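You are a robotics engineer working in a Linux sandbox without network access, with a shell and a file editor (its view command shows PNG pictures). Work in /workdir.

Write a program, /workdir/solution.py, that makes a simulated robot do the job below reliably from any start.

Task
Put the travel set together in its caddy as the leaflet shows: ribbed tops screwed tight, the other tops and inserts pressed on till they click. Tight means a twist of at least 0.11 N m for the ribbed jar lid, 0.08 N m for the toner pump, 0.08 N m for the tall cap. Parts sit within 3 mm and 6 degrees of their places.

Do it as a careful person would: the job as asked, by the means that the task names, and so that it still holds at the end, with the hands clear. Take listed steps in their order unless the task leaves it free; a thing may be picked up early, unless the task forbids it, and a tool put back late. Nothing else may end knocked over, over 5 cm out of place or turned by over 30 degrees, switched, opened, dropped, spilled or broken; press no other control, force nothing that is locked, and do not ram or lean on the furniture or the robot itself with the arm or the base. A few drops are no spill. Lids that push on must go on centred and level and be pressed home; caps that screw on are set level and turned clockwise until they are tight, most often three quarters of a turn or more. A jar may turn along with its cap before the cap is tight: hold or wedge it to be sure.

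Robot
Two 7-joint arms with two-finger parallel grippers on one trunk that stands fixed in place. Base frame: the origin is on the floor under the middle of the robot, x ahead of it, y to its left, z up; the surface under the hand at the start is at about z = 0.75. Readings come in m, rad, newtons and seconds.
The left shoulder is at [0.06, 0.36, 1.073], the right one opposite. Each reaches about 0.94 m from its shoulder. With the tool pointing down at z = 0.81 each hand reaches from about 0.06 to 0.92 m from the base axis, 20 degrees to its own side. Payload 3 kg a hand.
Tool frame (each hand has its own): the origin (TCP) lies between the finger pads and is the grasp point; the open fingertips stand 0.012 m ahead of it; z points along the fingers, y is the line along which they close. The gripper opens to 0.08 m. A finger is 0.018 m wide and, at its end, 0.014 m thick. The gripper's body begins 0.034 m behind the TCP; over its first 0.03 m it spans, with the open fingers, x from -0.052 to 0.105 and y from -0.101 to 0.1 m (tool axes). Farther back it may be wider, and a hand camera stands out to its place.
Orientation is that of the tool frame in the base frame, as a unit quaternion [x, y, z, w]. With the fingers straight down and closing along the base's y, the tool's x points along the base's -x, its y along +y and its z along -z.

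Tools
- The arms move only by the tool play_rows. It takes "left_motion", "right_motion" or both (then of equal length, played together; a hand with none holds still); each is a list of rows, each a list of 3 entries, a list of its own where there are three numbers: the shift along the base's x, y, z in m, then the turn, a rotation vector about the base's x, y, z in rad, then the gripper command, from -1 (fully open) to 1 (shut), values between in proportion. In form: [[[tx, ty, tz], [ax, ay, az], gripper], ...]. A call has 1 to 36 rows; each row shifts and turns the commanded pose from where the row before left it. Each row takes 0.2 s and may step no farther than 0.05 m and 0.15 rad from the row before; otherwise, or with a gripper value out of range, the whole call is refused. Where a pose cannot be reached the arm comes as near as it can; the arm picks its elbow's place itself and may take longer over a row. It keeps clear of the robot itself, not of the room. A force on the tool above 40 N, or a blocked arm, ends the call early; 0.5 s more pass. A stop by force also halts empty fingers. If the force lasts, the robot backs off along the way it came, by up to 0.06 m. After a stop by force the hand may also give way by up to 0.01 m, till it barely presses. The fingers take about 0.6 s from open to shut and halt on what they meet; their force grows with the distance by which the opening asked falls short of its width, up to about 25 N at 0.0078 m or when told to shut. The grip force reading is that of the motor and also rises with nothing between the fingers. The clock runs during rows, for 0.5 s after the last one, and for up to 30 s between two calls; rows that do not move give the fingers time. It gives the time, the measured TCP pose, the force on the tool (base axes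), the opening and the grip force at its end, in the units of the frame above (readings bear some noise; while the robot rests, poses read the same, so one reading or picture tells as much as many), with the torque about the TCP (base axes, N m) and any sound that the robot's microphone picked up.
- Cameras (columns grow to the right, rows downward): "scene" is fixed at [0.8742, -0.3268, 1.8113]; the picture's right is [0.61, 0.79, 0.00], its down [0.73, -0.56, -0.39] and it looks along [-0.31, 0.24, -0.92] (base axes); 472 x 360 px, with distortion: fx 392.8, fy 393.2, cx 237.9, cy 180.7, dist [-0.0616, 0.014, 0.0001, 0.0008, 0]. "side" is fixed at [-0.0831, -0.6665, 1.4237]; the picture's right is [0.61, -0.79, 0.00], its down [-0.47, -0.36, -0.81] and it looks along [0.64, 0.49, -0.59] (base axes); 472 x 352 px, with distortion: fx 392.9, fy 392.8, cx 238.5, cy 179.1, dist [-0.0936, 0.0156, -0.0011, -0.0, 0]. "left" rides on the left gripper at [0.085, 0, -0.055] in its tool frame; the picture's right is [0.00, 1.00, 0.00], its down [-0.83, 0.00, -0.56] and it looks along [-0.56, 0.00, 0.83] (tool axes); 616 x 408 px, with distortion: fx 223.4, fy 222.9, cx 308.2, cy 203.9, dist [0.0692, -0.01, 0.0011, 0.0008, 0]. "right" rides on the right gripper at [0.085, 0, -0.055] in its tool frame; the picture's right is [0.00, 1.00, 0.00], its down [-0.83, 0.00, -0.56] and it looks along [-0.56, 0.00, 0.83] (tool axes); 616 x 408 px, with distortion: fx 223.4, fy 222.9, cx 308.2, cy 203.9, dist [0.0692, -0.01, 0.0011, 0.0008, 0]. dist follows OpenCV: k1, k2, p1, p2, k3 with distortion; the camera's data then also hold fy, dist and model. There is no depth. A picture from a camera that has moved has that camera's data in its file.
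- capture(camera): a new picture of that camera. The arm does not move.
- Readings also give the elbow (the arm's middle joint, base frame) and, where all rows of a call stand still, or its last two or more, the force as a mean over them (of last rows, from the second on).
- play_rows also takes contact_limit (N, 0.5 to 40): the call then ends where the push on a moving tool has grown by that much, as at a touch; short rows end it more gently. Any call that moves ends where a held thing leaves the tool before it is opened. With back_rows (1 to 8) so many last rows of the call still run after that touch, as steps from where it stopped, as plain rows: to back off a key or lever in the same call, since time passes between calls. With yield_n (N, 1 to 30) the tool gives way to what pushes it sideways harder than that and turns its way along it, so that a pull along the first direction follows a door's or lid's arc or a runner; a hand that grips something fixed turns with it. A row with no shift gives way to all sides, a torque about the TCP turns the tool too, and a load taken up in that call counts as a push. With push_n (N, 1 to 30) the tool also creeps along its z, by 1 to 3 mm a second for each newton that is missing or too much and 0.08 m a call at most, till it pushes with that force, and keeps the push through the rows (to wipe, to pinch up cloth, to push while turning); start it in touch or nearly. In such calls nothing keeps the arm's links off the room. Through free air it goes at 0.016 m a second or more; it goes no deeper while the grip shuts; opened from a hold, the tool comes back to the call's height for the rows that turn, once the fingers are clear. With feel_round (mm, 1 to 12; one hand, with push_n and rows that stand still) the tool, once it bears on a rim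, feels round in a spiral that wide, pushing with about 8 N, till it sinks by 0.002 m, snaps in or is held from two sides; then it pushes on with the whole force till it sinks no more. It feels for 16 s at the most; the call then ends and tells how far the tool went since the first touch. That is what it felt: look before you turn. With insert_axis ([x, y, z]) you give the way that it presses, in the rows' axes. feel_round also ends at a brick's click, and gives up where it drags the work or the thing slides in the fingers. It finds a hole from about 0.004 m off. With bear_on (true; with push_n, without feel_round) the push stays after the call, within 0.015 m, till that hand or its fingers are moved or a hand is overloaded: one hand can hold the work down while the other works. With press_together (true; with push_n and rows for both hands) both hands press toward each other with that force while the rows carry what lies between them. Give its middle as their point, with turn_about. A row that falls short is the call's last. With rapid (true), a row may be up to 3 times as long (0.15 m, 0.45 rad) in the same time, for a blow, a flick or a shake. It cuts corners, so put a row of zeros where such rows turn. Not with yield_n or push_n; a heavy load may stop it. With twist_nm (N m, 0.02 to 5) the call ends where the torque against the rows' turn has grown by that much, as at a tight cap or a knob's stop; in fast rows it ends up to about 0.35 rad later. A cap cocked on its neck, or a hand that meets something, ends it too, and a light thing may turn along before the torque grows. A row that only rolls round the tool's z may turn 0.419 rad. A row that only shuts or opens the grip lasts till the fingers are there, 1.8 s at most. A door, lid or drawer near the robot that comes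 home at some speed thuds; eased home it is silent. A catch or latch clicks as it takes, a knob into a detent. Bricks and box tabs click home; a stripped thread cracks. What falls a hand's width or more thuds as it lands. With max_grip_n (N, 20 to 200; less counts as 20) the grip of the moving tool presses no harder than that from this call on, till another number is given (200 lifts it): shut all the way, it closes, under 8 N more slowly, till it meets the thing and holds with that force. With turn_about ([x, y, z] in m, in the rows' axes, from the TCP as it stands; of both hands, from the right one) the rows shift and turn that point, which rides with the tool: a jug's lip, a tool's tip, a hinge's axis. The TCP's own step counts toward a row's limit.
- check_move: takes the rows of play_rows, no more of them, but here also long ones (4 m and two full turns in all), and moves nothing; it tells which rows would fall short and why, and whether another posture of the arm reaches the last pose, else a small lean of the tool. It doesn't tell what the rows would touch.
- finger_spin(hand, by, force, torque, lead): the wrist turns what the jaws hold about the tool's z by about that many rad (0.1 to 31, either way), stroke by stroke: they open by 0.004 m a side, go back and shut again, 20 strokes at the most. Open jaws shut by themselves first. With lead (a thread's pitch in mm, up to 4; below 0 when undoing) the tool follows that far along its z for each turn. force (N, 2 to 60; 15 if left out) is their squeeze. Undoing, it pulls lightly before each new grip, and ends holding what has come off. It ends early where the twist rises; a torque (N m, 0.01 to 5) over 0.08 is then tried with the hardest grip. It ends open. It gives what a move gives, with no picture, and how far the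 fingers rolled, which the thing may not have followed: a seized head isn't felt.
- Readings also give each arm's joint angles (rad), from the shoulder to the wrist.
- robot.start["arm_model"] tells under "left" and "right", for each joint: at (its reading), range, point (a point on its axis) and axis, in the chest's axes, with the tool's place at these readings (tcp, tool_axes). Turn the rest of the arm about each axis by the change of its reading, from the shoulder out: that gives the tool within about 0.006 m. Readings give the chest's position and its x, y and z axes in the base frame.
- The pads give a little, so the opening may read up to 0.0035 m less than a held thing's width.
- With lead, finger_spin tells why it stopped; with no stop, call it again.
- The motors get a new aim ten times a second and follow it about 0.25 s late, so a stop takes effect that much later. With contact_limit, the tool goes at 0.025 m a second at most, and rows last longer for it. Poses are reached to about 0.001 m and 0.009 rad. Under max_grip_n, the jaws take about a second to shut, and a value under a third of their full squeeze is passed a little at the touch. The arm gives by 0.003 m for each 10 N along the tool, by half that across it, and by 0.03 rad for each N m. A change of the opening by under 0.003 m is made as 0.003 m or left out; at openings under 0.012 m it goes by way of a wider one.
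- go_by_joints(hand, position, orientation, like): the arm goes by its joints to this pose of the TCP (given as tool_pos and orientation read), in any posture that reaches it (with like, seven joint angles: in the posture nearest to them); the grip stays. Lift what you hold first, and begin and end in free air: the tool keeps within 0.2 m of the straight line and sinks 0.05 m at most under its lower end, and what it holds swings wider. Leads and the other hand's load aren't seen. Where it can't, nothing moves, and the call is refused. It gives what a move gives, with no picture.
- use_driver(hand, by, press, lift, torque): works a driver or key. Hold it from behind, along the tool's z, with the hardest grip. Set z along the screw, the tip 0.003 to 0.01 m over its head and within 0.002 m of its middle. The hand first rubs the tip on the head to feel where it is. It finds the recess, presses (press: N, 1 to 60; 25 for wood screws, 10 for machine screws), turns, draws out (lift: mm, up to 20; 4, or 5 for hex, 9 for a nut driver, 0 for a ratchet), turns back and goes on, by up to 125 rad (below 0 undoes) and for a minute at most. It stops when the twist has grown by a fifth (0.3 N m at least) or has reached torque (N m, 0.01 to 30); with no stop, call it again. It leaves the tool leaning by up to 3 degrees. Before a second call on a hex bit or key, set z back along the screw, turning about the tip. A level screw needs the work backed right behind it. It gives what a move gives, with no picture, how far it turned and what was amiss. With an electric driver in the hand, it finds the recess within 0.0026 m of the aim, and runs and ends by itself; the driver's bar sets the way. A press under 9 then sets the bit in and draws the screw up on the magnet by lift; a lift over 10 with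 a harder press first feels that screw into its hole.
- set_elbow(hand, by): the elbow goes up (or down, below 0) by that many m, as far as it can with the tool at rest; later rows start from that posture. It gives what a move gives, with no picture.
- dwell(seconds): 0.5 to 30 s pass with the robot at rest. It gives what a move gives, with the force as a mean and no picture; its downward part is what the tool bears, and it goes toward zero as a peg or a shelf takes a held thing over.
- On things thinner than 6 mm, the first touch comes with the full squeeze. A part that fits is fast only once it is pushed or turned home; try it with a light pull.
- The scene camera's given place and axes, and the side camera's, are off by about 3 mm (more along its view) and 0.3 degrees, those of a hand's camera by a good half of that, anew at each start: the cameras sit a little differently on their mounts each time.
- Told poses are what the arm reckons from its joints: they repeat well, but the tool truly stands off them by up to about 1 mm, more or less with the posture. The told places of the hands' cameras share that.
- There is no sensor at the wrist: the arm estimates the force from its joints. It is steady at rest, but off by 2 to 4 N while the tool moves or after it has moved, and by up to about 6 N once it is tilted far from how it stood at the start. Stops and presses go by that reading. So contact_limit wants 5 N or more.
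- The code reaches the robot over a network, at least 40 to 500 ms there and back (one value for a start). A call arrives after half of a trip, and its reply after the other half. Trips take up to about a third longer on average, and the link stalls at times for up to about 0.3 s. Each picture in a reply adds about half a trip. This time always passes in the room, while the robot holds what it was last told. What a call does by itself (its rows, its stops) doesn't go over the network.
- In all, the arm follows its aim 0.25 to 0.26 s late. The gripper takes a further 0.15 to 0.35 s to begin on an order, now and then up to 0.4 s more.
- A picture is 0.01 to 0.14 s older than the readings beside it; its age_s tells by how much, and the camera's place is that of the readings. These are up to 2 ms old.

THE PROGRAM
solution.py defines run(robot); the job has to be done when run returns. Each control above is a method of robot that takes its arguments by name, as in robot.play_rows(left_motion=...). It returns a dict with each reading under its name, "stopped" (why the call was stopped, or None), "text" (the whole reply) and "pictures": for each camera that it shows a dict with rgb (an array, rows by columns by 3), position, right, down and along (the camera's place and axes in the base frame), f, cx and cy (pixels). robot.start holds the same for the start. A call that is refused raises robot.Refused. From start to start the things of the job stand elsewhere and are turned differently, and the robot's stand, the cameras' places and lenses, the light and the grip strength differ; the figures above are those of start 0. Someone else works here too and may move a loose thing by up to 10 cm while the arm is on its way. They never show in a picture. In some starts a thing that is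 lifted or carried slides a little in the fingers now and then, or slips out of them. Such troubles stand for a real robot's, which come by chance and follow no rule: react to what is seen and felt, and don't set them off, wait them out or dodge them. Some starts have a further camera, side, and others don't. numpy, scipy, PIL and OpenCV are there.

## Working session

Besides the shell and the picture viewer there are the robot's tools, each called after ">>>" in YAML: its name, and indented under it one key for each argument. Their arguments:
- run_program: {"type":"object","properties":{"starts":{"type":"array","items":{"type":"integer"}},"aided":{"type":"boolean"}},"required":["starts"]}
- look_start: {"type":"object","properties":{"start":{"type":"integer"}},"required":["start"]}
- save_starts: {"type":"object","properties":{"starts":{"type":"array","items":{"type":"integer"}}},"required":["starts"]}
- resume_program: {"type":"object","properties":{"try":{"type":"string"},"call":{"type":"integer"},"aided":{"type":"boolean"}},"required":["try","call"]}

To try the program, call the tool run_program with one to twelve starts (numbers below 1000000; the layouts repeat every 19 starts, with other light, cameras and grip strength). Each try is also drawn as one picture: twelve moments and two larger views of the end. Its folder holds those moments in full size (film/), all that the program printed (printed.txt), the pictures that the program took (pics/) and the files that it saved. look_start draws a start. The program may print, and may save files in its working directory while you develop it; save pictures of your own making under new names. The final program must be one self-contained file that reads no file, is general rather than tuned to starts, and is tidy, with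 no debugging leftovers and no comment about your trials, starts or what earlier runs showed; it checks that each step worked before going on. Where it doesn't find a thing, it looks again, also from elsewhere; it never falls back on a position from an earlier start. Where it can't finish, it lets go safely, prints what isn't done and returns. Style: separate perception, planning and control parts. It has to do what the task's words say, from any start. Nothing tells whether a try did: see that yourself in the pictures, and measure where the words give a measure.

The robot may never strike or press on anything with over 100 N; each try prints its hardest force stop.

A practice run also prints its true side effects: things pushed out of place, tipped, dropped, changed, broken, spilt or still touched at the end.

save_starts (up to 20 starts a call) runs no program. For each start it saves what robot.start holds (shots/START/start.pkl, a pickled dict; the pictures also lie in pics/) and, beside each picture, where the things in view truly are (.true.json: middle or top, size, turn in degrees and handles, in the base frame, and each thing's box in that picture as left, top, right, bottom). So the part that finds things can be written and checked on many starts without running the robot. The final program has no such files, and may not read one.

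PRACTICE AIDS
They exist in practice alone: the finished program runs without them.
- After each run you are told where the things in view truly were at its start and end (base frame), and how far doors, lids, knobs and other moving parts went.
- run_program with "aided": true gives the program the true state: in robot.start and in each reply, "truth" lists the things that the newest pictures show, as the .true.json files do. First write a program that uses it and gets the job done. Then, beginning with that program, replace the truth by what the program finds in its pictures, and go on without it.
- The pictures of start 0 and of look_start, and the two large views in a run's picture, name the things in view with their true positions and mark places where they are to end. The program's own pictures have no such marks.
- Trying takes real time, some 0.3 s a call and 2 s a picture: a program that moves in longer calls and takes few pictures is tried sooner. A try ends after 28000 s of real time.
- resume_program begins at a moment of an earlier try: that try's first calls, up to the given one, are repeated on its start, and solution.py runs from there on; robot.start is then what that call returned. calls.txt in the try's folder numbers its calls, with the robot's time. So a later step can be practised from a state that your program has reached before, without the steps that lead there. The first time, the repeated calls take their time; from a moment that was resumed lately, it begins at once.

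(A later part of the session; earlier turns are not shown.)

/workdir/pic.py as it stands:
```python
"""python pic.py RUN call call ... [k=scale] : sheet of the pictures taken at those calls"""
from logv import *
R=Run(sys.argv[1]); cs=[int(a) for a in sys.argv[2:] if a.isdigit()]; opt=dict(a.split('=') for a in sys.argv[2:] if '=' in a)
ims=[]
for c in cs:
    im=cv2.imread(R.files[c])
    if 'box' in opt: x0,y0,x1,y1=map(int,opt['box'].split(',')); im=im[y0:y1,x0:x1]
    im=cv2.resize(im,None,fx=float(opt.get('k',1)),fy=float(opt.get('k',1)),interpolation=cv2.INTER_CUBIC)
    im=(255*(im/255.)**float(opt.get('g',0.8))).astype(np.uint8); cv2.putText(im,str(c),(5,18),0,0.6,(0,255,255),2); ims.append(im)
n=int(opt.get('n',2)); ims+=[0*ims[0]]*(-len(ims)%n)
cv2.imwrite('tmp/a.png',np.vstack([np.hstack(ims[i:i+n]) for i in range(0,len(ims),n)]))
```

```bash
cd /workdir; python logv.py 34_3 278 294 c | cut -c1-200; python pic.py 34_3 255 279 281 283 k=1 n=2; cat src/b2_parts.py src/b3_gripper.py
```

```text
0 t0 survey [] True (51s)
      278 t580 play l n15 d=[  48.8 -326.2 -178.8] -> [469.9 293.2 921.1] yaw -0 lean 10.0 F=[ 0 -1  0] Mz 0.32 w26.5 g41  
      279 capture
      280 t583 play l n11 d=[110.5  -4.  -27.9] -> [581.2 289.4 893.1] yaw 60 lean 40.0 F=[0 1 0] Mz 0.36 w26.5 g41  
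      281 capture
      282 t586 play l n7 d=[  20.  -196.1    6.7] -> [600.7  93.1 899.8] yaw 40 lean 30.1 F=[ 1 -1 -1] Mz 0.23 w26.5 g40  
      283 capture
      284 t589 play l n8 d=[-131.3  -29.5   21.2] -> [468.6  64.4 920.9] yaw -0 lean 9.9 F=[ 1 -2 -2] Mz 0.16 w26.5 g41  
      285 capture
      286 t591 play l n4 d=[  35.7 -134.8    0. ] -> [505.  -70.8 921.4] yaw 20 lean 9.8 F=[ 0 -1 -1] Mz 0.12 w26.5 g41  
      287 capture
287 t591 find_parts roller bottle none
287 t591 survey [] True (59s)
      288 t601 play l n24 d=[-84.7 690.8 178.8] -> [ 419.8  620.6 1100. ] yaw 40 lean 0.1 F=[ 1 -1 -1] Mz 0.20 w26.5 g41  
      289 t604 play r n10 d=[ -6.  300.4   1. ] -> [ 414.7 -319.8 1100.8] yaw -0 lean 10.1 F=[-1 -2  0] Mz -0.06 w79.8 g0  
      290 capture
      291 t607 play r n10 d=[   5.7 -300.1   -1. ] -> [ 421.2 -620.  1100.7] yaw -40 lean 0.2 F=[-1 -1 -1] Mz -0.06 w79.8 g0  
      292 t611 play l n12 d=[  -5.8 -380.2    1.1] -> [ 414.3  241.8 1101.4] yaw 0 lean 10.1 F=[ 1  0 -1] Mz 0.20 w80.0 g0  thud
      293 capture
293 t611 find_fixtures [] True (0s)
      294 t616 play l n8 d=[  55.3   52.7 -180.1] -> [469.8 293.4 920.8] yaw -0 lean 10.0 F=[1 0 0] Mz 0.27 w80.0 g0  


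def cap(radius, height, bore, depth, bevel, dome=0.0):
    """A cap that is open below, with a bevelled and perhaps domed top."""
    crown = [(0.5 * radius, height - 0.25 * dome)] if dome else []
    return Lathe([(0, depth), (bore, depth), (bore, 0), (radius, 0), (radius, height - dome - bevel),
                  (radius - bevel, height - dome), *crown, (0, height)])


def body(half, corner, height, foot, shoulder):
    """A square body with rounded corners and a bevelled foot and shoulder; without a corner, a round one."""
    corner = corner or half
    return Lathe([(0, 0), (corner - foot, 0), (corner, foot), (corner, height - shoulder), (corner - shoulder, height),
                  (0, height)], core=(half - corner, half - corner))


def tube(foot, top, radius, bore, floor):
    return Lathe([(0, foot), (radius, foot), (radius, top), (bore, top), (bore, floor), (0, floor)])


def steps(*sections):
    """Cylinders on top of each other, each given by its radius and the height of its top."""
    feet = [0] + [top for _, top in sections]
    return Lathe([(0, 0), *((r, z) for (r, top), foot in zip(sections, feet) for z in (foot, top)), (0, feet[-1])])


def well(name, radius, flat=0):
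    return Lathe([(radius + 3, 22.4), (radius, 22.4), (radius, 6)], (flat, flat), WELLS[name], hollow=True)


def painted(material, *lathes, **more):
    return Shape(*lathes, paint=[(material, None)], **more)


TABLE = 0.75
MAT = 0.756
WELL_FLOOR = 6 * MM
WELLS = {"toner bottle": (-68, 34), "roller bottle": (0, 34), "talc shaker": (68, 34),
         "square jar": (-68, -34), "lip balm": (0, -34), "brush handle": (68, -34)}

SHAPES = {
    "caddy": painted("cream", Lathe([(0, 0), (3.5, 0), (3.6, 21.8), (0, 22.4)], core=(101, 64)),
                     well("toner bottle", 9.1, 9.5), well("roller bottle", 18.3), well("talc shaker", 19.7),
                     well("square jar", 11.8, 12.9), well("lip balm", 10.7), well("brush handle", 12.7), spacing=4 * MM),
    "leaflet": painted("paper", Lathe([(0, 0), (1, 0), (1, 298), (0, 298)], core=(0.01, 208)), spacing=10 * MM),
    "basket": Shape(Lathe([(0, 0), (29, 0), (40, 62.2), (0, 64)], core=(125, 91.9)), paint=[("wicker", 60), ("wares", None)],
                    spacing=10 * MM),
    "mat": painted("mat", Lathe([(0, 0), (1, 0), (1, 6), (0, 6)], core=(118.2, 133.3)), spacing=8 * MM),
    "pump stand": painted("mat", tube(0, 61, 13.3, 5.8, 5)),
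    "square jar": painted("maroon", body(23.6, 10.9, 31.9, 0.9, 0.5), tube(28, 40.7, 19.5, 16.9, 33)),
    "toner bottle": painted("teal", body(17.4, 7.1, 71.5, 0.8, 0.3), tube(70, 83.6, 9.1, 7.2, 75)),
    "jar lid": painted("pink", cap(23.8, 23, 21, 20, 0.3, 0.3)),
    "talc shaker": painted("navy", body(18.9, 0, 55.4, 0.6, 2.6), tube(54, 65.2, 15.3, 13.5, 59)),
    "roller bottle": painted("orange", body(17.2, 0, 55.4, 0.9, 0.3), tube(52, 64.6, 13.1, 11.1, 57)),
    "tall cap": painted("peach", cap(17.2, 37, 15, 33, 1.9, 1.1)),
    "talc cap": painted("sky", cap(18.7, 21.3, 16.3, 19, 0.8, 1)),
    "cream refill": Shape(body(16.4, 0, 46.8, 1.6, 0.3), paint=[("white", 46), ("pink", None)]),
    "brush handle": painted("green", body(11.8, 0, 45.5, 0.5, 0.8), tube(43, 53.8, 2.5, 0.1, 50)),
    "brush head": Shape(steps((15.9, 8.5), (13.6, 12.5), (12.1, 24.1)), paint=[("green", 14), ("bristle", None)]),
    "lip balm": Shape(body(9.7, 0, 32.2, 0.9, 0.8), steps((8.1, 43.9), (6.7, 49)), paint=[("yellow", 46), ("wax", None)]),
    "toner pump": painted("white", steps((1.8, 44.7), (4.3, 57.9), (13.6, 74.1), (10.8, 79.6), (2.2, 89))),
    "sifter": painted("cream", steps((12.8, 5.3), (15.9, 14.7))),
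    "balm cap": painted("yellow", cap(10.2, 23, 8.8, 20, 0.6), spacing=2 * MM),
    "pump button": painted("teal", cap(8.8, 14.5, 2.7, 9, 0.6, 0.6), spacing=2 * MM),
    "roller ball": painted("white", Lathe([(10 * np.sin(a).round(6), 10 - 10 * np.cos(a)) for a in np.linspace(0, np.pi, 15)]),
                           spacing=2 * MM),
    "ball holder": painted("grey", steps((10.3, 10)), tube(7.3, 19.7, 12.9, 10.5, 12), spacing=2 * MM),
    "wide cover": Shape(cap(15.8, 25.2, 14.6, 20, 0.4), paint=[("haze", 22), ("frost", None)]),
    "narrow cover": Shape(cap(13, 24.7, 12.1, 22, 0.4), paint=[("haze", 24), ("frost", None)]),
}
SHAPES["left mat"] = SHAPES["right mat"] = SHAPES["mat"]

PAD_MIDDLE = 3 * MM


def gripper_boxes(opening):
    """Lower and upper corners of boxes that make up a gripper, in its tool frame; the two fingertips come first."""
    half = opening / MM / 2
    finger = [(-9, half, -7, 9, half + 14, 12), (-10, half + 7, -20, 10, half + 22, -7), (-11, half + 3, -34, 11, half + 27, -20)]
    boxes = [box for x0, y0, z0, x1, y1, z1 in finger for box in ((x0, y0, z0, x1, y1, z1), (x0, -y1, z0, x1, -y0, z1))]
    boxes += [(-21, -101, -105, 21, 101, -34), (-32, -32, -107, 32, 32, -60), (-52, -17, -80, -21, 17, -43),
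              (75, -16, -82, 110, 16, -48), (30, -16, -100, 100, 16, -72), (-44, -44, -160, 44, 44, -107),
              (-28, -90, -150, 28, 0, -110)]
    return np.array(boxes, float).reshape(-1, 2, 3) * MM
```

View /workdir/tmp/a.png

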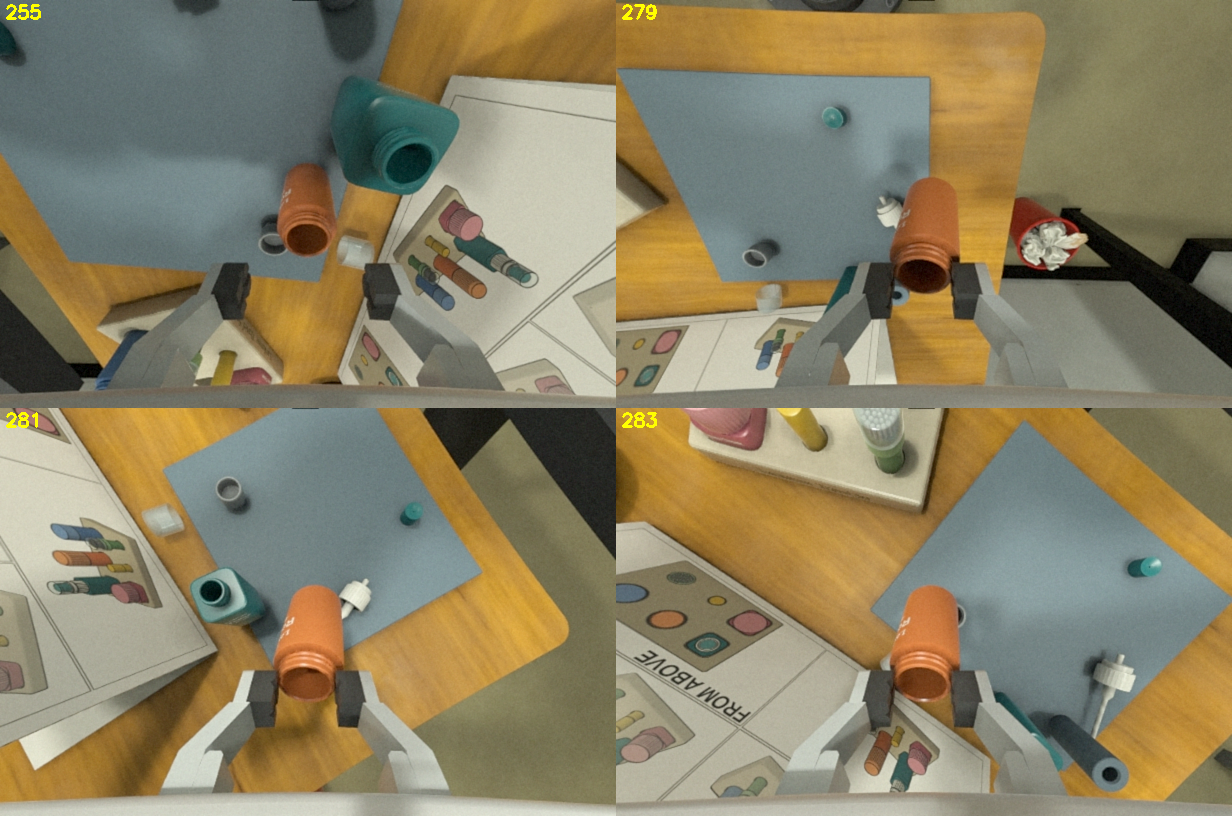

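```bash
cd /workdir; cat src/d2_planner.py
```

```text
ROOMY = 15 * MM
FINGER_PLAY = 9 * MM
WIDE_PLAY = 32 * MM  # opening that far strips off a part that clings to a pad
SAG = 14 * MM
HOVER = 27 * MM  # a part that has slid down as far as it can is still clear
STEEPEST = 56 * DEG
SHOVE_GAP = 6 * MM
HOPELESS = 40  # the cost of a place where a part cannot be grasped
PARKED = {hand: pose(pointing_down(side * 40 * DEG), [0.42, side * 0.62, 1.1]) for hand, side in zip(HANDS, (1, -1))}


def hull(opening, sweep=0.0, load=None, grip=None):
    """Boxes round a hand with their safety margins, drawn back by the sweep, and round a load that may yet sag."""
    margins = np.array([1.2, 1.2, 2, 2, 2, 2, 3, 3, 3, 5, 5, 3, 3]) * MM
    boxes = gripper_boxes(opening) + margins[:, None, None] * np.array([-1, 1])[:, None]
    boxes[:, 0, 2] -= sweep
    if load:
        cloud = SHAPES[load].sparse_cloud
        slices = np.array_split(apply(grip.pose, cloud[np.argsort(cloud[:, 2])]), 4)
        boxes = np.vstack([boxes, [(points.min(0), points.max(0) + SAG * UP) for points in slices]])
    return boxes


def box_corners(boxes):
    return np.array([corner for box in boxes for corner in itertools.product(*box.T)])


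def distance_to_boxes(points, tools, boxes):
    """For each tool pose, how far the points stay from the boxes that ride on it, up to ROOMY."""
    least = np.full(len(tools), ROOMY)
    middles, halves = boxes.mean(1).astype(np.float32), (np.diff(boxes, axis=1)[:, 0] / 2).astype(np.float32)
    for chunk in (slice(first, first + 24) for first in range(0, len(tools), 24)):
        R, t = tools[chunk, :3, :3], tools[chunk, :3, 3]
        centres, extents = middles @ R.transpose(0, 2, 1) + t[:, None], (halves + ROOMY) @ np.abs(R).transpose(0, 2, 1)
        for middle, half, low, high in zip(middles, halves, (centres - extents).min(0), (centres + extents).max(0)):
            near = points[((points > low) & (points < high)).all(1)]
            if len(near):
                local = R.transpose(0, 2, 1).astype(np.float32) @ (near.T - t[..., None]).astype(np.float32)
                least[chunk] = np.minimum(least[chunk], (np.abs(local - middle[:, None]) - half[:, None]).max(1).min(1))
    return least


def crowding(room):
    """The cost of having only so much room."""
    return np.where(room < 0, np.inf, 3 * (1 - room / ROOMY) ** 2)


def lean_of(tools):
    return np.arccos(np.clip(-tools[..., 2, 2], -1, 1))


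def resting(shape, spot, yaw, slant):
    """The pose of a shape that is slanted, then turned about the vertical, and touches the ground over the spot."""
    R = turn(yaw * UP) @ turn([0, slant, 0])
    return pose(R, spot + resting_heights(shape, R[None]) * UP - R @ shape.heart)


def standoff(name):
    """How far from its grasp a hand is clear of the part."""
    return max(45 * MM, SHAPES[name].height - STEPS[name].hold + 32 * MM)


@dataclass(eq=False)
class Grip:
    """A way to hold a part: its pose in the tool frame, its width between the fingers, and a cost."""

    pose: np.ndarray
    width: float
    cost: float = 0.0

    def displaced(self, error):
        """The grip that comes about if the part is off by a small motion; the jaws undo some of that."""
        return Grip(pose(turn(rotvec_of(error[:3, :3]) * [0, 1, 0]), error[:3, 3] * [1, 0, 1]) @ self.pose, self.width)


def grip_across(lean, height, aside, width, cost):
    """A grip across the part's axis: the pads' middle is at that height, and so far off the axis toward the hand."""
    tool = pose(pointing_down(0, lean), [np.sign(lean) * aside, 0, height])
    return Grip(inverse(backed_off(tool, PAD_MIDDLE)), width, cost + (aside / (7 * MM)) ** 2)


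@cache
def standing_grips(name, straight):
    """The ways to hold a standing part: straight along its axis, or also at a slant."""
    step = STEPS[name]
    tall = SHAPES[name].width(step.hold - MM, 2.5 * MM) > step.width - MM
    return [grip_across(lean * DEG, step.hold - PAD_MIDDLE + higher * MM, 0, step.width, 0.2 * higher)
            for lean in ([0] if straight else [0, -15, 15, -28, 30, 45]) for higher in (0, 2.5, 5)[:2 + (tall and lean != 0)]]


@cache
def lying_grips(name):
    """The ways to hold a lying part: across it wherever its wall is even, and from end to end if it is short."""
    shape, best = SHAPES[name], STEPS[name].hold - PAD_MIDDLE
    asides, found = np.array([0, 2.5, 5, 7]) * MM, []
    for height in (best + 4 * MM, best, *np.arange(best - 6 * MM, 4 * MM, -12 * MM)):
        width = shape.width(height, 12 * MM)
        if shape.width(height, 6 * MM) > width - MM:
            cost = np.sqrt(abs(height - best) / (20 * MM)) + (abs(width - STEPS[name].width) > 2 * MM)
            found += [grip_across(way * lean * DEG, height, aside, width, cost) for way in (-1, 1) for aside in asides
                      for lean in (0, 15, 25, 35, 40, 45, 50, 55, 60, 75, 90, 105, 120, 135)]
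    if shape.height < 0.07 and name != "lip balm":
        for flip, aside in itertools.product((1, -1), asides):
            tool = pose(turn([0, np.pi / 2, 0]) @ pointing_down(flip * np.pi / 2), [aside, 0, shape.height / 2])
            found.append(Grip(inverse(backed_off(tool, PAD_MIDDLE)), shape.height, 2.5 + (aside / (7 * MM)) ** 2))
    return found


@cache
def inverted_grips(name):
    """The ways to hold a part that stands on its head, at a slant from which it can be laid down."""
    shape = SHAPES[name]
    widths = {height: shape.width(height, 12 * MM) for height in np.arange(-2, 16, 4) * MM}
    return [grip_across(lean * DEG, height, aside * MM, width, abs(height - 8 * MM) / (10 * MM)) for height, width in widths.items()
            if shape.width(height, 8 * MM) > width - MM for lean in (-150, -135, -130, 130, 135, 150) for aside in (0, 3, 6)]


@dataclass
class Goals:
    """Poses in which a part may be left, with their costs, and the things that the hand may come close to there."""

    kind: str  # "seat", "floor", or for hanging the pump "stand" or "neck"
    poses: np.ndarray
    costs: np.ndarray
    near: tuple = ()


@dataclass
class Transfer:
    """A plan to pick a part up: with which hand, how the part's frame lies in it, and where it is to go."""

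    name: str
    hand: str
    tool: np.ndarray
    grip: Grip
    goals: Goals


@dataclass
class Shove:
    """A plan to push a part along with the shut fingers, from a tool pose beside it."""

    name: str
    hand: str
    tool: np.ndarray
    shift: np.ndarray


@dataclass
class Route:
    """Straight moves, then perhaps a swing by the joints into a posture, and straight moves on from there."""

    first: list
    posture: np.ndarray = None
    then: list = ()


class Planner:
    """Chooses grasps, places, viewpoints and routes that keep an arm clear of the scene and of the parked arm."""

    def __init__(self, scene, kinematics):
        self.scene, self.kinematics = scene, kinematics
        self.parked = {hand: arm.body(arm.relaxed(PARKED[hand])[0]) for hand, arm in kinematics.items()}
        self.failures = []

    def room(self, tools, boxes, ignore=()):
        """How far a hand stays from the things of the scene at each pose; below 0 if it touches them or the table."""
        corners = box_corners(boxes) @ tools[:, :3, :3].transpose(0, 2, 1) + tools[:, None, :3, 3]
        above = (corners[..., 2] - floor_under(corners, self.scene.mats, 4 * MM)).min(1)
        room = np.where(above < 0, above, ROOMY)
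        room[above >= 0] = distance_to_boxes(self.scene.obstacles(ignore), tools[above >= 0], boxes)
        return room

    def arm_room(self, hand, postures):
        """How far the arm stays from the parked arm, the table and the larger things in each posture."""
        balls, radii = self.kinematics[hand].balls(postures), Kinematics.BALLS
        other, other_radii = self.parked[HANDS[hand == "left"]]
        gaps = [(np.linalg.norm(balls[:, :, None] - other, axis=3) - other_radii).min(2) - radii - 0.01,
                balls[:, :5, 2] - radii[:5] - TABLE - 0.03]
        gaps += [shape.distance(apply(inverse(T), balls[:, :5])) - radii[:5] for shape, T in self.scene.things() if shape.reach > 0.04]
        return np.hstack(gaps).min(1)

    def passable(self, hand, postures):
        """Whether the arm stays clear on its way, or at least comes no nearer to anything than it is at first."""
        room = self.arm_room(hand, postures)
        return room.min() > min(room[0], 0) - 3 * MM

    def distrust(self, name, hand):
        """The cost of using a hand again whose plans for a part have failed."""
        return 1.5 * sum(plan.name == name and plan.hand == hand for plan in self.failures)

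    def lifted(self, hand, T, height):
        """The pose raised to that height; at the limits of the arm's reach it also moves away from them."""
        wrist = (backed_off(T, 0.21)[:3, 3] - self.kinematics[hand].points[0]) * [1, 1, 0]
        rise, reach = max(height - T[2, 3], 0), np.linalg.norm(wrist)
        return shifted(T, rise * UP + np.clip(np.clip(reach, 0.35, 0.78) - reach, -rise, rise) * wrist / reach)

    def strain(self, hand, tools, bound_for=None):
        """The cost of reaching each pose and of rising from it, and the postures for it."""
        arm = self.kinematics[hand]
        postures, slack = arm.relaxed(tools, bound_for)
        hovers, room = [backed_off(T, 0.055) for T in tools], self.arm_room(hand, postures)
        for away in (hovers, [raised(T, 0.02) for T in tools], [self.lifted(hand, T, 0.93) for T in hovers]):
            moved, reached = arm.solve(away, postures, False, 10)
            slack, room = np.minimum(slack, np.where(reached, arm.slack(moved), -1)), np.minimum(room, self.arm_room(hand, moved))
        costs = 8 * np.maximum(0.6 - slack, 0) ** 2 + crowding(np.minimum(room, ROOMY))
        return np.where(slack > 0.15, costs, np.inf), postures

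    def grasps(self, name, straight):
        """The tool poses that grasp a part where it is, with their grips and costs."""
        shape, T = SHAPES[name], self.scene.poses[name]
        standing = tilt_of(T) < 30 * DEG
        frames = spun(T, 4) if shape.square else spun(T @ pose(turn(heading(T[2, :3]) * UP)), 36 if standing else 48)
        if name == "roller ball" and straight:
            slants = [turned_about(T, slant * DEG * level(way * DEG), apply(T, shape.heart))
                      for slant in (15, 30) for way in range(0, 360, 45)]
            frames = np.vstack([frames, *(spun(slanted, 24) for slanted in slants)])
        kinds = standing_grips(name, straight) if standing else inverted_grips(name) if tilt_of(T) > 150 * DEG else lying_grips(name)
        tools = np.vstack([frames @ inverse(grip.pose) for grip in kinds])
        kinds = np.repeat(kinds, len(frames))
        keep = (lean_of(tools) < STEEPEST) & (np.abs(tools[:, 2, 1]) < np.sin(24 * DEG))
        tools, kinds = tools[keep], kinds[keep]
        costs = np.array([grip.cost for grip in kinds]) + lean_of(tools) ** 2 + (not straight) * 3 * np.abs(tools[:, 2, 1])
        for gaps in (np.abs(tools - plan.tool) for plan in self.failures):
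            costs += 3 * (gaps.max((1, 2)) < 0.6) * (gaps[:, :3, 3].max(1) < 12 * MM)
        widths = np.round([grip.width for grip in kinds], 3)
        for width in set(widths):
            boxes, alike = hull(min(width + FINGER_PLAY, 0.08), standoff(name)), np.flatnonzero(widths == width)
            costs[alike] += crowding(self.room(tools[alike], boxes, (name,)))
            alike = alike[np.isfinite(costs[alike])]
            costs[alike[distance_to_boxes(apply(T, shape.sparse_cloud), tools[alike], boxes) < -MM]] = np.inf
        keep = np.isfinite(costs)
        return tools[keep], kinds[keep], costs[keep]

    def socket(self, name, kind):
        """The part's place in the caddy, or where the pump hangs until it is taken anew."""
        poses = spun(self.scene.socket(name, kind), 4 if SHAPES[name].square else 24)
        return Goals(kind, poses, np.zeros(len(poses)), ("pump stand",) if kind == "stand" else ("caddy", *self.scene.stack(name)))

    def seating_hands(self, name):
        """The hands that reach a part's seat and have room there."""
        tools = np.vstack([self.releases(name, grip, self.socket(name, "seat"))[0] for grip in standing_grips(name, True)])
        return [hand for hand in HANDS if len(tools) and np.isfinite(self.strain(hand, tools)[0]).any()]

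    def onward_cost(self, name, T, hands):
        """The cost for one of the hands of taking a part from above if it stood at that pose."""
        return self.grasp_costs(name, spun(T, 12) @ inverse(standing_grips(name, True)[0].pose), hands).min()

    def upright_rests(self, name, shun):
        """Places to stand a part up; it may be let go at a slant from which it settles upright."""
        shape = SHAPES[name]
        foot = shape.solids[0].profile
        tipping = min(np.arctan2(foot[foot[:, 1] == 0, 0].max() + shape.solids[0].core.min(), shape.heart[2]), 35 * DEG)
        poses, costs, hands = [], [], self.seating_hands(name) or HANDS
        for cost, spot in self.scene.free_spots(name, shun):
            cost += min(self.onward_cost(name, pose(None, spot), hands), 20)
            for yaw, share in itertools.product(range(0, 360, 30), (0, -0.2, 0.2, -0.4, 0.4)):
                poses.append(resting(shape, spot, yaw * DEG, share * tipping))
                costs.append(cost + 3 * abs(share))
        return Goals("floor", np.reshape(poses, (-1, 4, 4)), np.array(costs))

    def lying_rests(self, name, shun):
        """Places to lay a part down from which it can be stood up. It may be let go with its foot still a little up."""
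        shape, spots = SHAPES[name], self.scene.free_spots(name, shun)
        flat, slanted = (np.reshape([resting(shape, spot, yaw * DEG, -tilt * DEG) for _, spot in spots for yaw in range(0, 360, 20)], (-1, 4, 4))
                         for tilt in (90, 104))
        grasp = pose(pointing_down(np.pi, -45 * DEG), [8 * MM, 0, STEPS[name].hold])
        costs = np.repeat([cost for cost, _ in spots], 18) + self.grasp_costs(name, flat @ grasp, HANDS)
        poses, costs = np.vstack([flat, slanted]), np.r_[costs, costs + 6]
        return Goals("floor", np.vstack([poses, poses @ pose(turn(np.pi * UP))]), np.tile(costs, 2))

    def rests_as_held(self, name, R):
        """Places to leave a part whose axes can only be turned about the vertical."""
        shape, spots = SHAPES[name], self.scene.free_spots(name, ())
        lift, turned = resting_heights(shape, R[None]) * UP, [turn(yaw * DEG * UP) @ R for yaw in range(0, 360, 45)]
        poses = np.reshape([pose(axes, spot + lift - axes @ shape.heart) for _, spot in spots for axes in turned], (-1, 4, 4))
        return Goals("floor", poses, np.repeat([cost for cost, _ in spots], len(turned)))

    def grasp_costs(self, name, tools, hands):
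        """The costs of grasping the part at these tool poses with the better of the hands."""
        ignore = (name, "pump stand") if name == "toner pump" else (name,)
        costs = crowding(self.room(tools, hull(STEPS[name].width + FINGER_PLAY, standoff(name)), ignore))
< truncated lines 283-285 >
..., goals):
        """The tool poses that leave a part so gripped at one of the goals, and their costs."""
        tools = goals.poses @ inverse(grip.pose)
        keep = (lean_of(tools) < STEEPEST) & np.isfinite(goals.costs)
        keep &= goals.kind == "floor" or abs(grip.width - STEPS[name].width) < 2 * MM
        tools, boxes = tools[keep], hull(grip.width + FINGER_PLAY, standoff(name))
        costs = goals.costs[keep] + lean_of(tools) ** 2 + crowding(self.room(tools, boxes, (name, *goals.near)))
        best = np.argsort(costs)[:min(40, np.isfinite(costs).sum())]
        return tools[best], costs[best]

    def transfer(self, name, goals):
        """The best plan that brings a part from where it is to one of the goals, or None."""
        tools, kinds, costs = self.grasps(name, goals.kind == "seat")
        plans = []
        for grip in dict.fromkeys(kinds[np.argsort(costs)]):
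            picks = np.flatnonzero(kinds == grip)
            if plans and costs[picks].min() > min(cost for cost, _ in plans) - 0.5:
                break
            drops, drop_costs = self.releases(name, grip, goals)
            for hand in HANDS if len(drops) else ():
                (pick_strain, before), (drop_strain, after) = self.strain(hand, tools[picks]), self.strain(hand, drops)
                total = (costs[picks] + pick_strain)[:, None] + drop_costs + drop_strain + self.distrust(name, hand)
                total += 0.3 * np.abs(before[:, None] - after).max(2) + 0.1 * np.abs(before - Kinematics.REST).sum(1)[:, None]
                best = picks[total.min(1).argmin()]
                if np.isfinite(total.min()):
                    plans.append((total.min(), Transfer(name, hand, tools[best], grip, goals)))
        return min(plans, key=lambda plan: plan[0])[1] if plans else None

    def release(self, hand, posture, name, grip, goals):
        """The best tool pose for leaving a held part at one of the goals, or None."""
        tools, costs = self.releases(name, grip, goals)
        if not len(tools):
            return None
        strain, postures = self.strain(hand, tools)
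        costs = costs + strain + 0.5 * np.abs(postures - posture).max(1)
        return tools[costs.argmin()] if np.isfinite(costs.min()) else None

    def rests(self, name, shun=()):
        """The places for putting a part aside, away from the points to shun: upright ones first, then lying ones."""
        if name != "toner pump":
            yield self.upright_rests(name, shun)
        elif name not in self.scene.poses or tilt_of(self.scene.poses[name]) > 30 * DEG:
            if np.isfinite(self.onward_cost(name, self.scene.socket(name, "stand"), self.seating_hands(name) or HANDS)):
                yield self.socket(name, "stand")
            if "toner bottle" in self.scene.placed:
                yield self.socket(name, "neck")
        yield self.lying_rests(name, shun)

    def relocation(self, name, shun=()):
        """A plan that puts a part aside, or None."""
        return next(filter(None, (self.transfer(name, goals) for goals in self.rests(name, shun))), None)

    def own_move(self, name):
        """If the part's seat is free, a plan that takes it there or else to a better place to start from."""
        if not self.seating_hands(name):
            return None
        plan = self.transfer(name, self.socket(name, "seat")) if tilt_of(self.scene.poses[name]) < 26 * DEG else None
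        return plan or self.relocation(name)

    def supposing(self, changes):
        """A planner for the scene with some things elsewhere, or gone where their pose is None."""
        other = copy.copy(self)
        other.scene = copy.copy(self.scene)
        other.scene.poses = {name: T for name, T in {**self.scene.poses, **changes}.items() if T is not None}
        return other

    def best_grasp_cost(self, name):
        tools, _, costs = (np.concatenate(both) for both in zip(self.grasps(name, True), self.grasps(name, False)))
        best = np.argsort(costs)[:150]
        return min((costs[best] + self.strain(hand, tools[best])[0]).min() for hand in HANDS) if len(best) else np.inf

    def free_run(self, name, way):
        """How far a part can slide in a direction until it meets a thing, a mat's edge or the table's."""
        shape, T, slabs = SHAPES[name], self.scene.poses[name], self.scene.slabs
        points, cloud = apply(inverse(T), self.scene.obstacles((name,))), apply(T, shape.sparse_cloud)
        gap = min(shape.distance(points).min(), 5 * MM) - 2 * MM
        floor = max(floor_under(cloud, slabs).max(), cloud[:, 2].min() + 2 * MM)
        for run in np.arange(0, 0.15, 5 * MM):
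            inland = cv2.pointPolygonTest(self.scene.table.astype(np.float32), (apply(T, shape.heart) + run * way)[:2].tolist(), True)
            if (shape.distance(points - run * way @ T[:3, :3]).min() < gap or inland < shape.reach + 0.02
                    or floor_under(cloud + run * way, slabs).max() > floor):
                break
        return run - 5 * MM

    def pushers(self, name, way):
        """Tool poses that have the shut fingertips low down just behind a part, with a flat side toward it."""
        shape, T, across = SHAPES[name], self.scene.poses[name], np.cross(UP, way)
        cloud, heart, tips = apply(T, shape.cloud), apply(T, shape.heart), box_corners(gripper_boxes(0)[:2])
        behind = ((heart - cloud) @ way)[np.abs((cloud - heart) @ across) < 12 * MM].max()
        tools = []
        for yaw, lean, roll in itertools.product(range(0, 360, 90), (0, -20, 20, -40, 40), (0, -20, 20)):
            R = turn((heading(way) + yaw * DEG) * UP) @ turn([roll * DEG, 0, 0]) @ pointing_down(0, lean * DEG)
            corners = tips @ R.T
            place = heart - (behind + SHOVE_GAP + (corners @ way).max()) * way - (corners.mean(0) @ across) * across
            floor = max(floor_under(place, self.scene.slabs[:-1], 25 * MM), cloud[:, 2].min())
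            lows = np.arange(floor + 3 * MM, max(heart[2], floor + 4 * MM), 6 * MM)
            tools += [pose(R, [*place[:2], low - corners[:, 2].min()]) for low in lows]
        tools = np.array(tools)
        return tools[distance_to_boxes(cloud, tools, hull(0, standoff(name))) > 0]

    def shoves(self, name, way):
        """The plans for pushing a part ever farther in a direction, with their costs.

        A push may fall short, so it is judged by the worse of its last two stages."""
        shape, T, tools = SHAPES[name], self.scene.poses[name], self.pushers(name, way)
        costs = lean_of(tools) ** 2 + 100 * (tools[:, 2, 3] - TABLE) + crowding(self.room(tools, hull(0, standoff(name)), (name,)))
        before = HOPELESS
        for length in np.arange(0.015, self.free_run(name, way) - SHOVE_GAP, 0.015):
            ends, there = tools.copy(), shifted(T, length * way)
            ends[:, :3, 3] += (length + SHOVE_GAP) * way
            fine = np.isfinite(costs) & (self.room(ends, hull(0), (name,)) > 0)
            tools, ends, costs = tools[fine], ends[fine], costs[fine]
            if not fine.any():
                return
            clearance = shape.distance(apply(inverse(there), self.scene.obstacles((name,)))).min()
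            after = min(self.supposing({name: there}).best_grasp_cost(name), HOPELESS)
            outcome, before = (after + max(before, after)) / 2 - 300 * min(clearance, 0.03) + 15 * length, after
            for hand in HANDS:
                total = outcome + costs + self.strain(hand, tools)[0] + self.strain(hand, ends)[0] + self.distrust(name, hand)
                if np.isfinite(total.min()):
                    yield total.min(), Shove(name, hand, tools[total.argmin()], (length + SHOVE_GAP) * way)

    def shove(self, name):
        """The best plan that pushes a part to where it can be grasped, or at least has more room, or None."""
        T = self.scene.poses[name]
        standing = tilt_of(T) < 30 * DEG
        angles = heading(T[:3, 0 if standing else 2]) + np.arange(0, 360, 30 if standing and not SHAPES[name].square else 90) * DEG
        plans = [plan for angle in angles for plan in self.shoves(name, level(angle))] if self.seating_hands(name) else []
        return min(plans, key=lambda plan: plan[0])[1] if plans else None

    def next_move(self, name):
        """The next plan on the way to seating a part. Parts that block it, or that it would shut in, are moved first."""
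        seat, place = self.scene.seat(name), self.scene.poses[name][:3, 3]
        seated = self.supposing({name: seat})
        for other in self.scene.loose_near([seat[:3, 3]], name):
            plan = np.isinf(seated.best_grasp_cost(other)) and self.relocation(other, [seat[:3, 3]])
            if plan:
                return plan
        blockers = self.scene.loose_near([place, seat[:3, 3]], name)
        for means, count in itertools.product((Planner.own_move, Planner.shove), range(len(blockers) + 1)):
            plan = means(self.supposing(dict.fromkeys(blockers[:count])), name)
            if plan and count:
                plan = next(filter(None, (self.relocation(other, [place, seat[:3, 3]]) for other in reversed(blockers[:count]))), None)
            if plan:
                return plan
        return None

    def opening(self, name, tool, width, most=2 * FINGER_PLAY):
        """A finger opening for going round a part: up to so much more than its width, as far as there is room."""
        for opening in np.minimum(width + np.arange(most, FINGER_PLAY + MM, -FINGER_PLAY / 2), 0.08):
            if self.room(tool[None], hull(opening, standoff(name)), (name,))[0] > 2 * MM:
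                return opening
        return min(width + FINGER_PLAY, 0.08)

    def still_fits(self, name, tool, opening):
        """Whether a grasp that has been adjusted keeps the hand off the other things."""
        return self.room(tool[None], hull(opening, standoff(name)), (name,))[0] > -MM

    def lift(self, name, T):
        """How far a part at that pose has to rise to be clear of the things round it."""
        points, shape = apply(inverse(T), self.scene.obstacles((name,))), SHAPES[name]
        points = points[np.linalg.norm(points - shape.middle, axis=1) < shape.reach + 0.1]
        rises = np.arange(0.02, 0.1, 0.01)
        return next((rise for rise in rises if shape.distance(points - rise * T[2, :3]).min(initial=1) > 6 * MM), 0.1)

    def viewpoint(self, hand, posture, eye, target):
        """A tool pose that has the camera at about that place, with the target well in view, or None."""
        axes = np.array([pointing_down(yaw * DEG, lean * DEG) for yaw in range(0, 360, 20) for lean in range(0, 41, 10)])
        sight = unit(target - eye) @ (axes @ CAMERA_MOUNT[:3, :3])
        costs = 2 * (sight[:, 0] / 0.55) ** 4 + 2 * ((sight[:, 1] + 0.12) / 0.25) ** 4
        for height in (0, 0.04, 0.08):
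            tools = np.array([pose(R, eye + height * UP - R @ CAMERA_MOUNT[:3, 3]) for R in axes[costs < 4]])
            if len(tools):
                strain, postures = self.strain(hand, tools)
                total = costs[costs < 4] + strain + np.abs(postures - posture).max(1)
                total[self.room(tools, hull(0.08)) < ROOMY] = np.inf
                if np.isfinite(total.min()):
                    return tools[total.argmin()]
        return None

    def second_view(self, hand, tool, target, boxes, bound_for=None):
        """A tool pose near the given one from which the camera sees the target from another side, or None."""
        toward = (target - apply(tool, CAMERA_MOUNT[:3, 3])) * [1, 1, 0]
        nearer = toward * max(0.0, 1 - 0.025 / max(np.linalg.norm(toward), MM))
        best = [nearer] * bool(np.linalg.norm(nearer) > 0.045 and lean_of(tool) < 25 * DEG)
        wide, narrow = ([size * level(heading(tool[:3, 1]) + way * DEG) for way in ways]
                        for size, ways in ((0.07, (0, 180)), (0.045, (0, 180, 45, 135, 225, 315))))
        tools = np.array([shifted(tool, shift + height * UP) for shifts in (best + wide, narrow)
                          for height in (0.01, 0.04, 0.07) for shift in shifts])
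        fine = np.isfinite(self.strain(hand, tools, bound_for)[0]) & (self.room(tools, boxes) > 8 * MM)
        return tools[fine.argmax()] if fine.any() else None

    def turning_range(self, hand, posture, tool, name):
        """How far a hand round a seated part can turn about the vertical, clockwise and the other way."""
        arm, boxes = self.kinematics[hand], hull(STEPS[name].width + FINGER_PLAY)
        ranges, sense = [], np.sign(arm.forward(posture)[1][0, 6, 2])
        for way in (-1, 1):
            angles = np.arange(0, max(way * sense * (limit[6] - posture[6]) for limit in (arm.low, arm.high)) - 0.3, 5 * DEG)
            tools = np.reshape([turned_about(tool, way * angle * UP, tool[:3, 3]) for angle in angles], (-1, 4, 4))
            blocked = np.flatnonzero(self.room(tools, boxes, (name, "caddy", *self.scene.stack(name))) < MM)
            ranges.append(max(0, (blocked[0] if len(blocked) else len(angles)) - 1) * 5 * DEG)
        return ranges

    def route(self, hand, posture, start, goal, boxes, bound_for=None):
        """A way to the goal that rises no higher than it must and ends in a good posture, or None."""
        arm = self.kinematics[hand]
        (wanted,), (slack,) = arm.relaxed(goal, bound_for)
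        direct = None
        for height in np.arange(max(start[2, 3], goal[2, 3]), 1.2, 0.015):
            corners = [start, self.lifted(hand, start, height), self.lifted(hand, goal, height), goal]
            if self.room(waypoints(corners[1:3], 0.015, 0.12), boxes).min() > 0.8 * ROOMY:
                postures = arm.follow(posture, corners)
                if postures is not None and self.passable(hand, postures):
                    direct = Route(corners[1:])
                    if np.abs(postures[-1] - wanted).max() < 0.6 and arm.slack(postures[-1]) > min(0.3, slack - 0.1):
                        return direct
                break
        return (slack > 0 and self.swing_route(hand, posture, start, wanted, goal, boxes)) or direct

    def swing_route(self, hand, posture, start, wanted, goal, boxes):
        """A route that goes by the joints, high above the things, or None."""
        arm = self.kinematics[hand]
        for height in np.arange(0.94, 1.15, 0.05):
            leaving, landing = self.lifted(hand, start, height), self.lifted(hand, goal, height)
            up, down = arm.follow(posture, [start, leaving]), arm.follow(wanted, [goal, landing])
            if up is None or down is None:
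                continue
            postures = np.linspace(up[-1], down[-1], 30)
            tools = np.array([raised(T, -0.02) for T in arm.tools(postures)])
            if self.room(tools, boxes).min() >= ROOMY and self.passable(hand, np.vstack([up, postures, down])):
                return Route([leaving], down[-1], [landing, goal])
        return None
```

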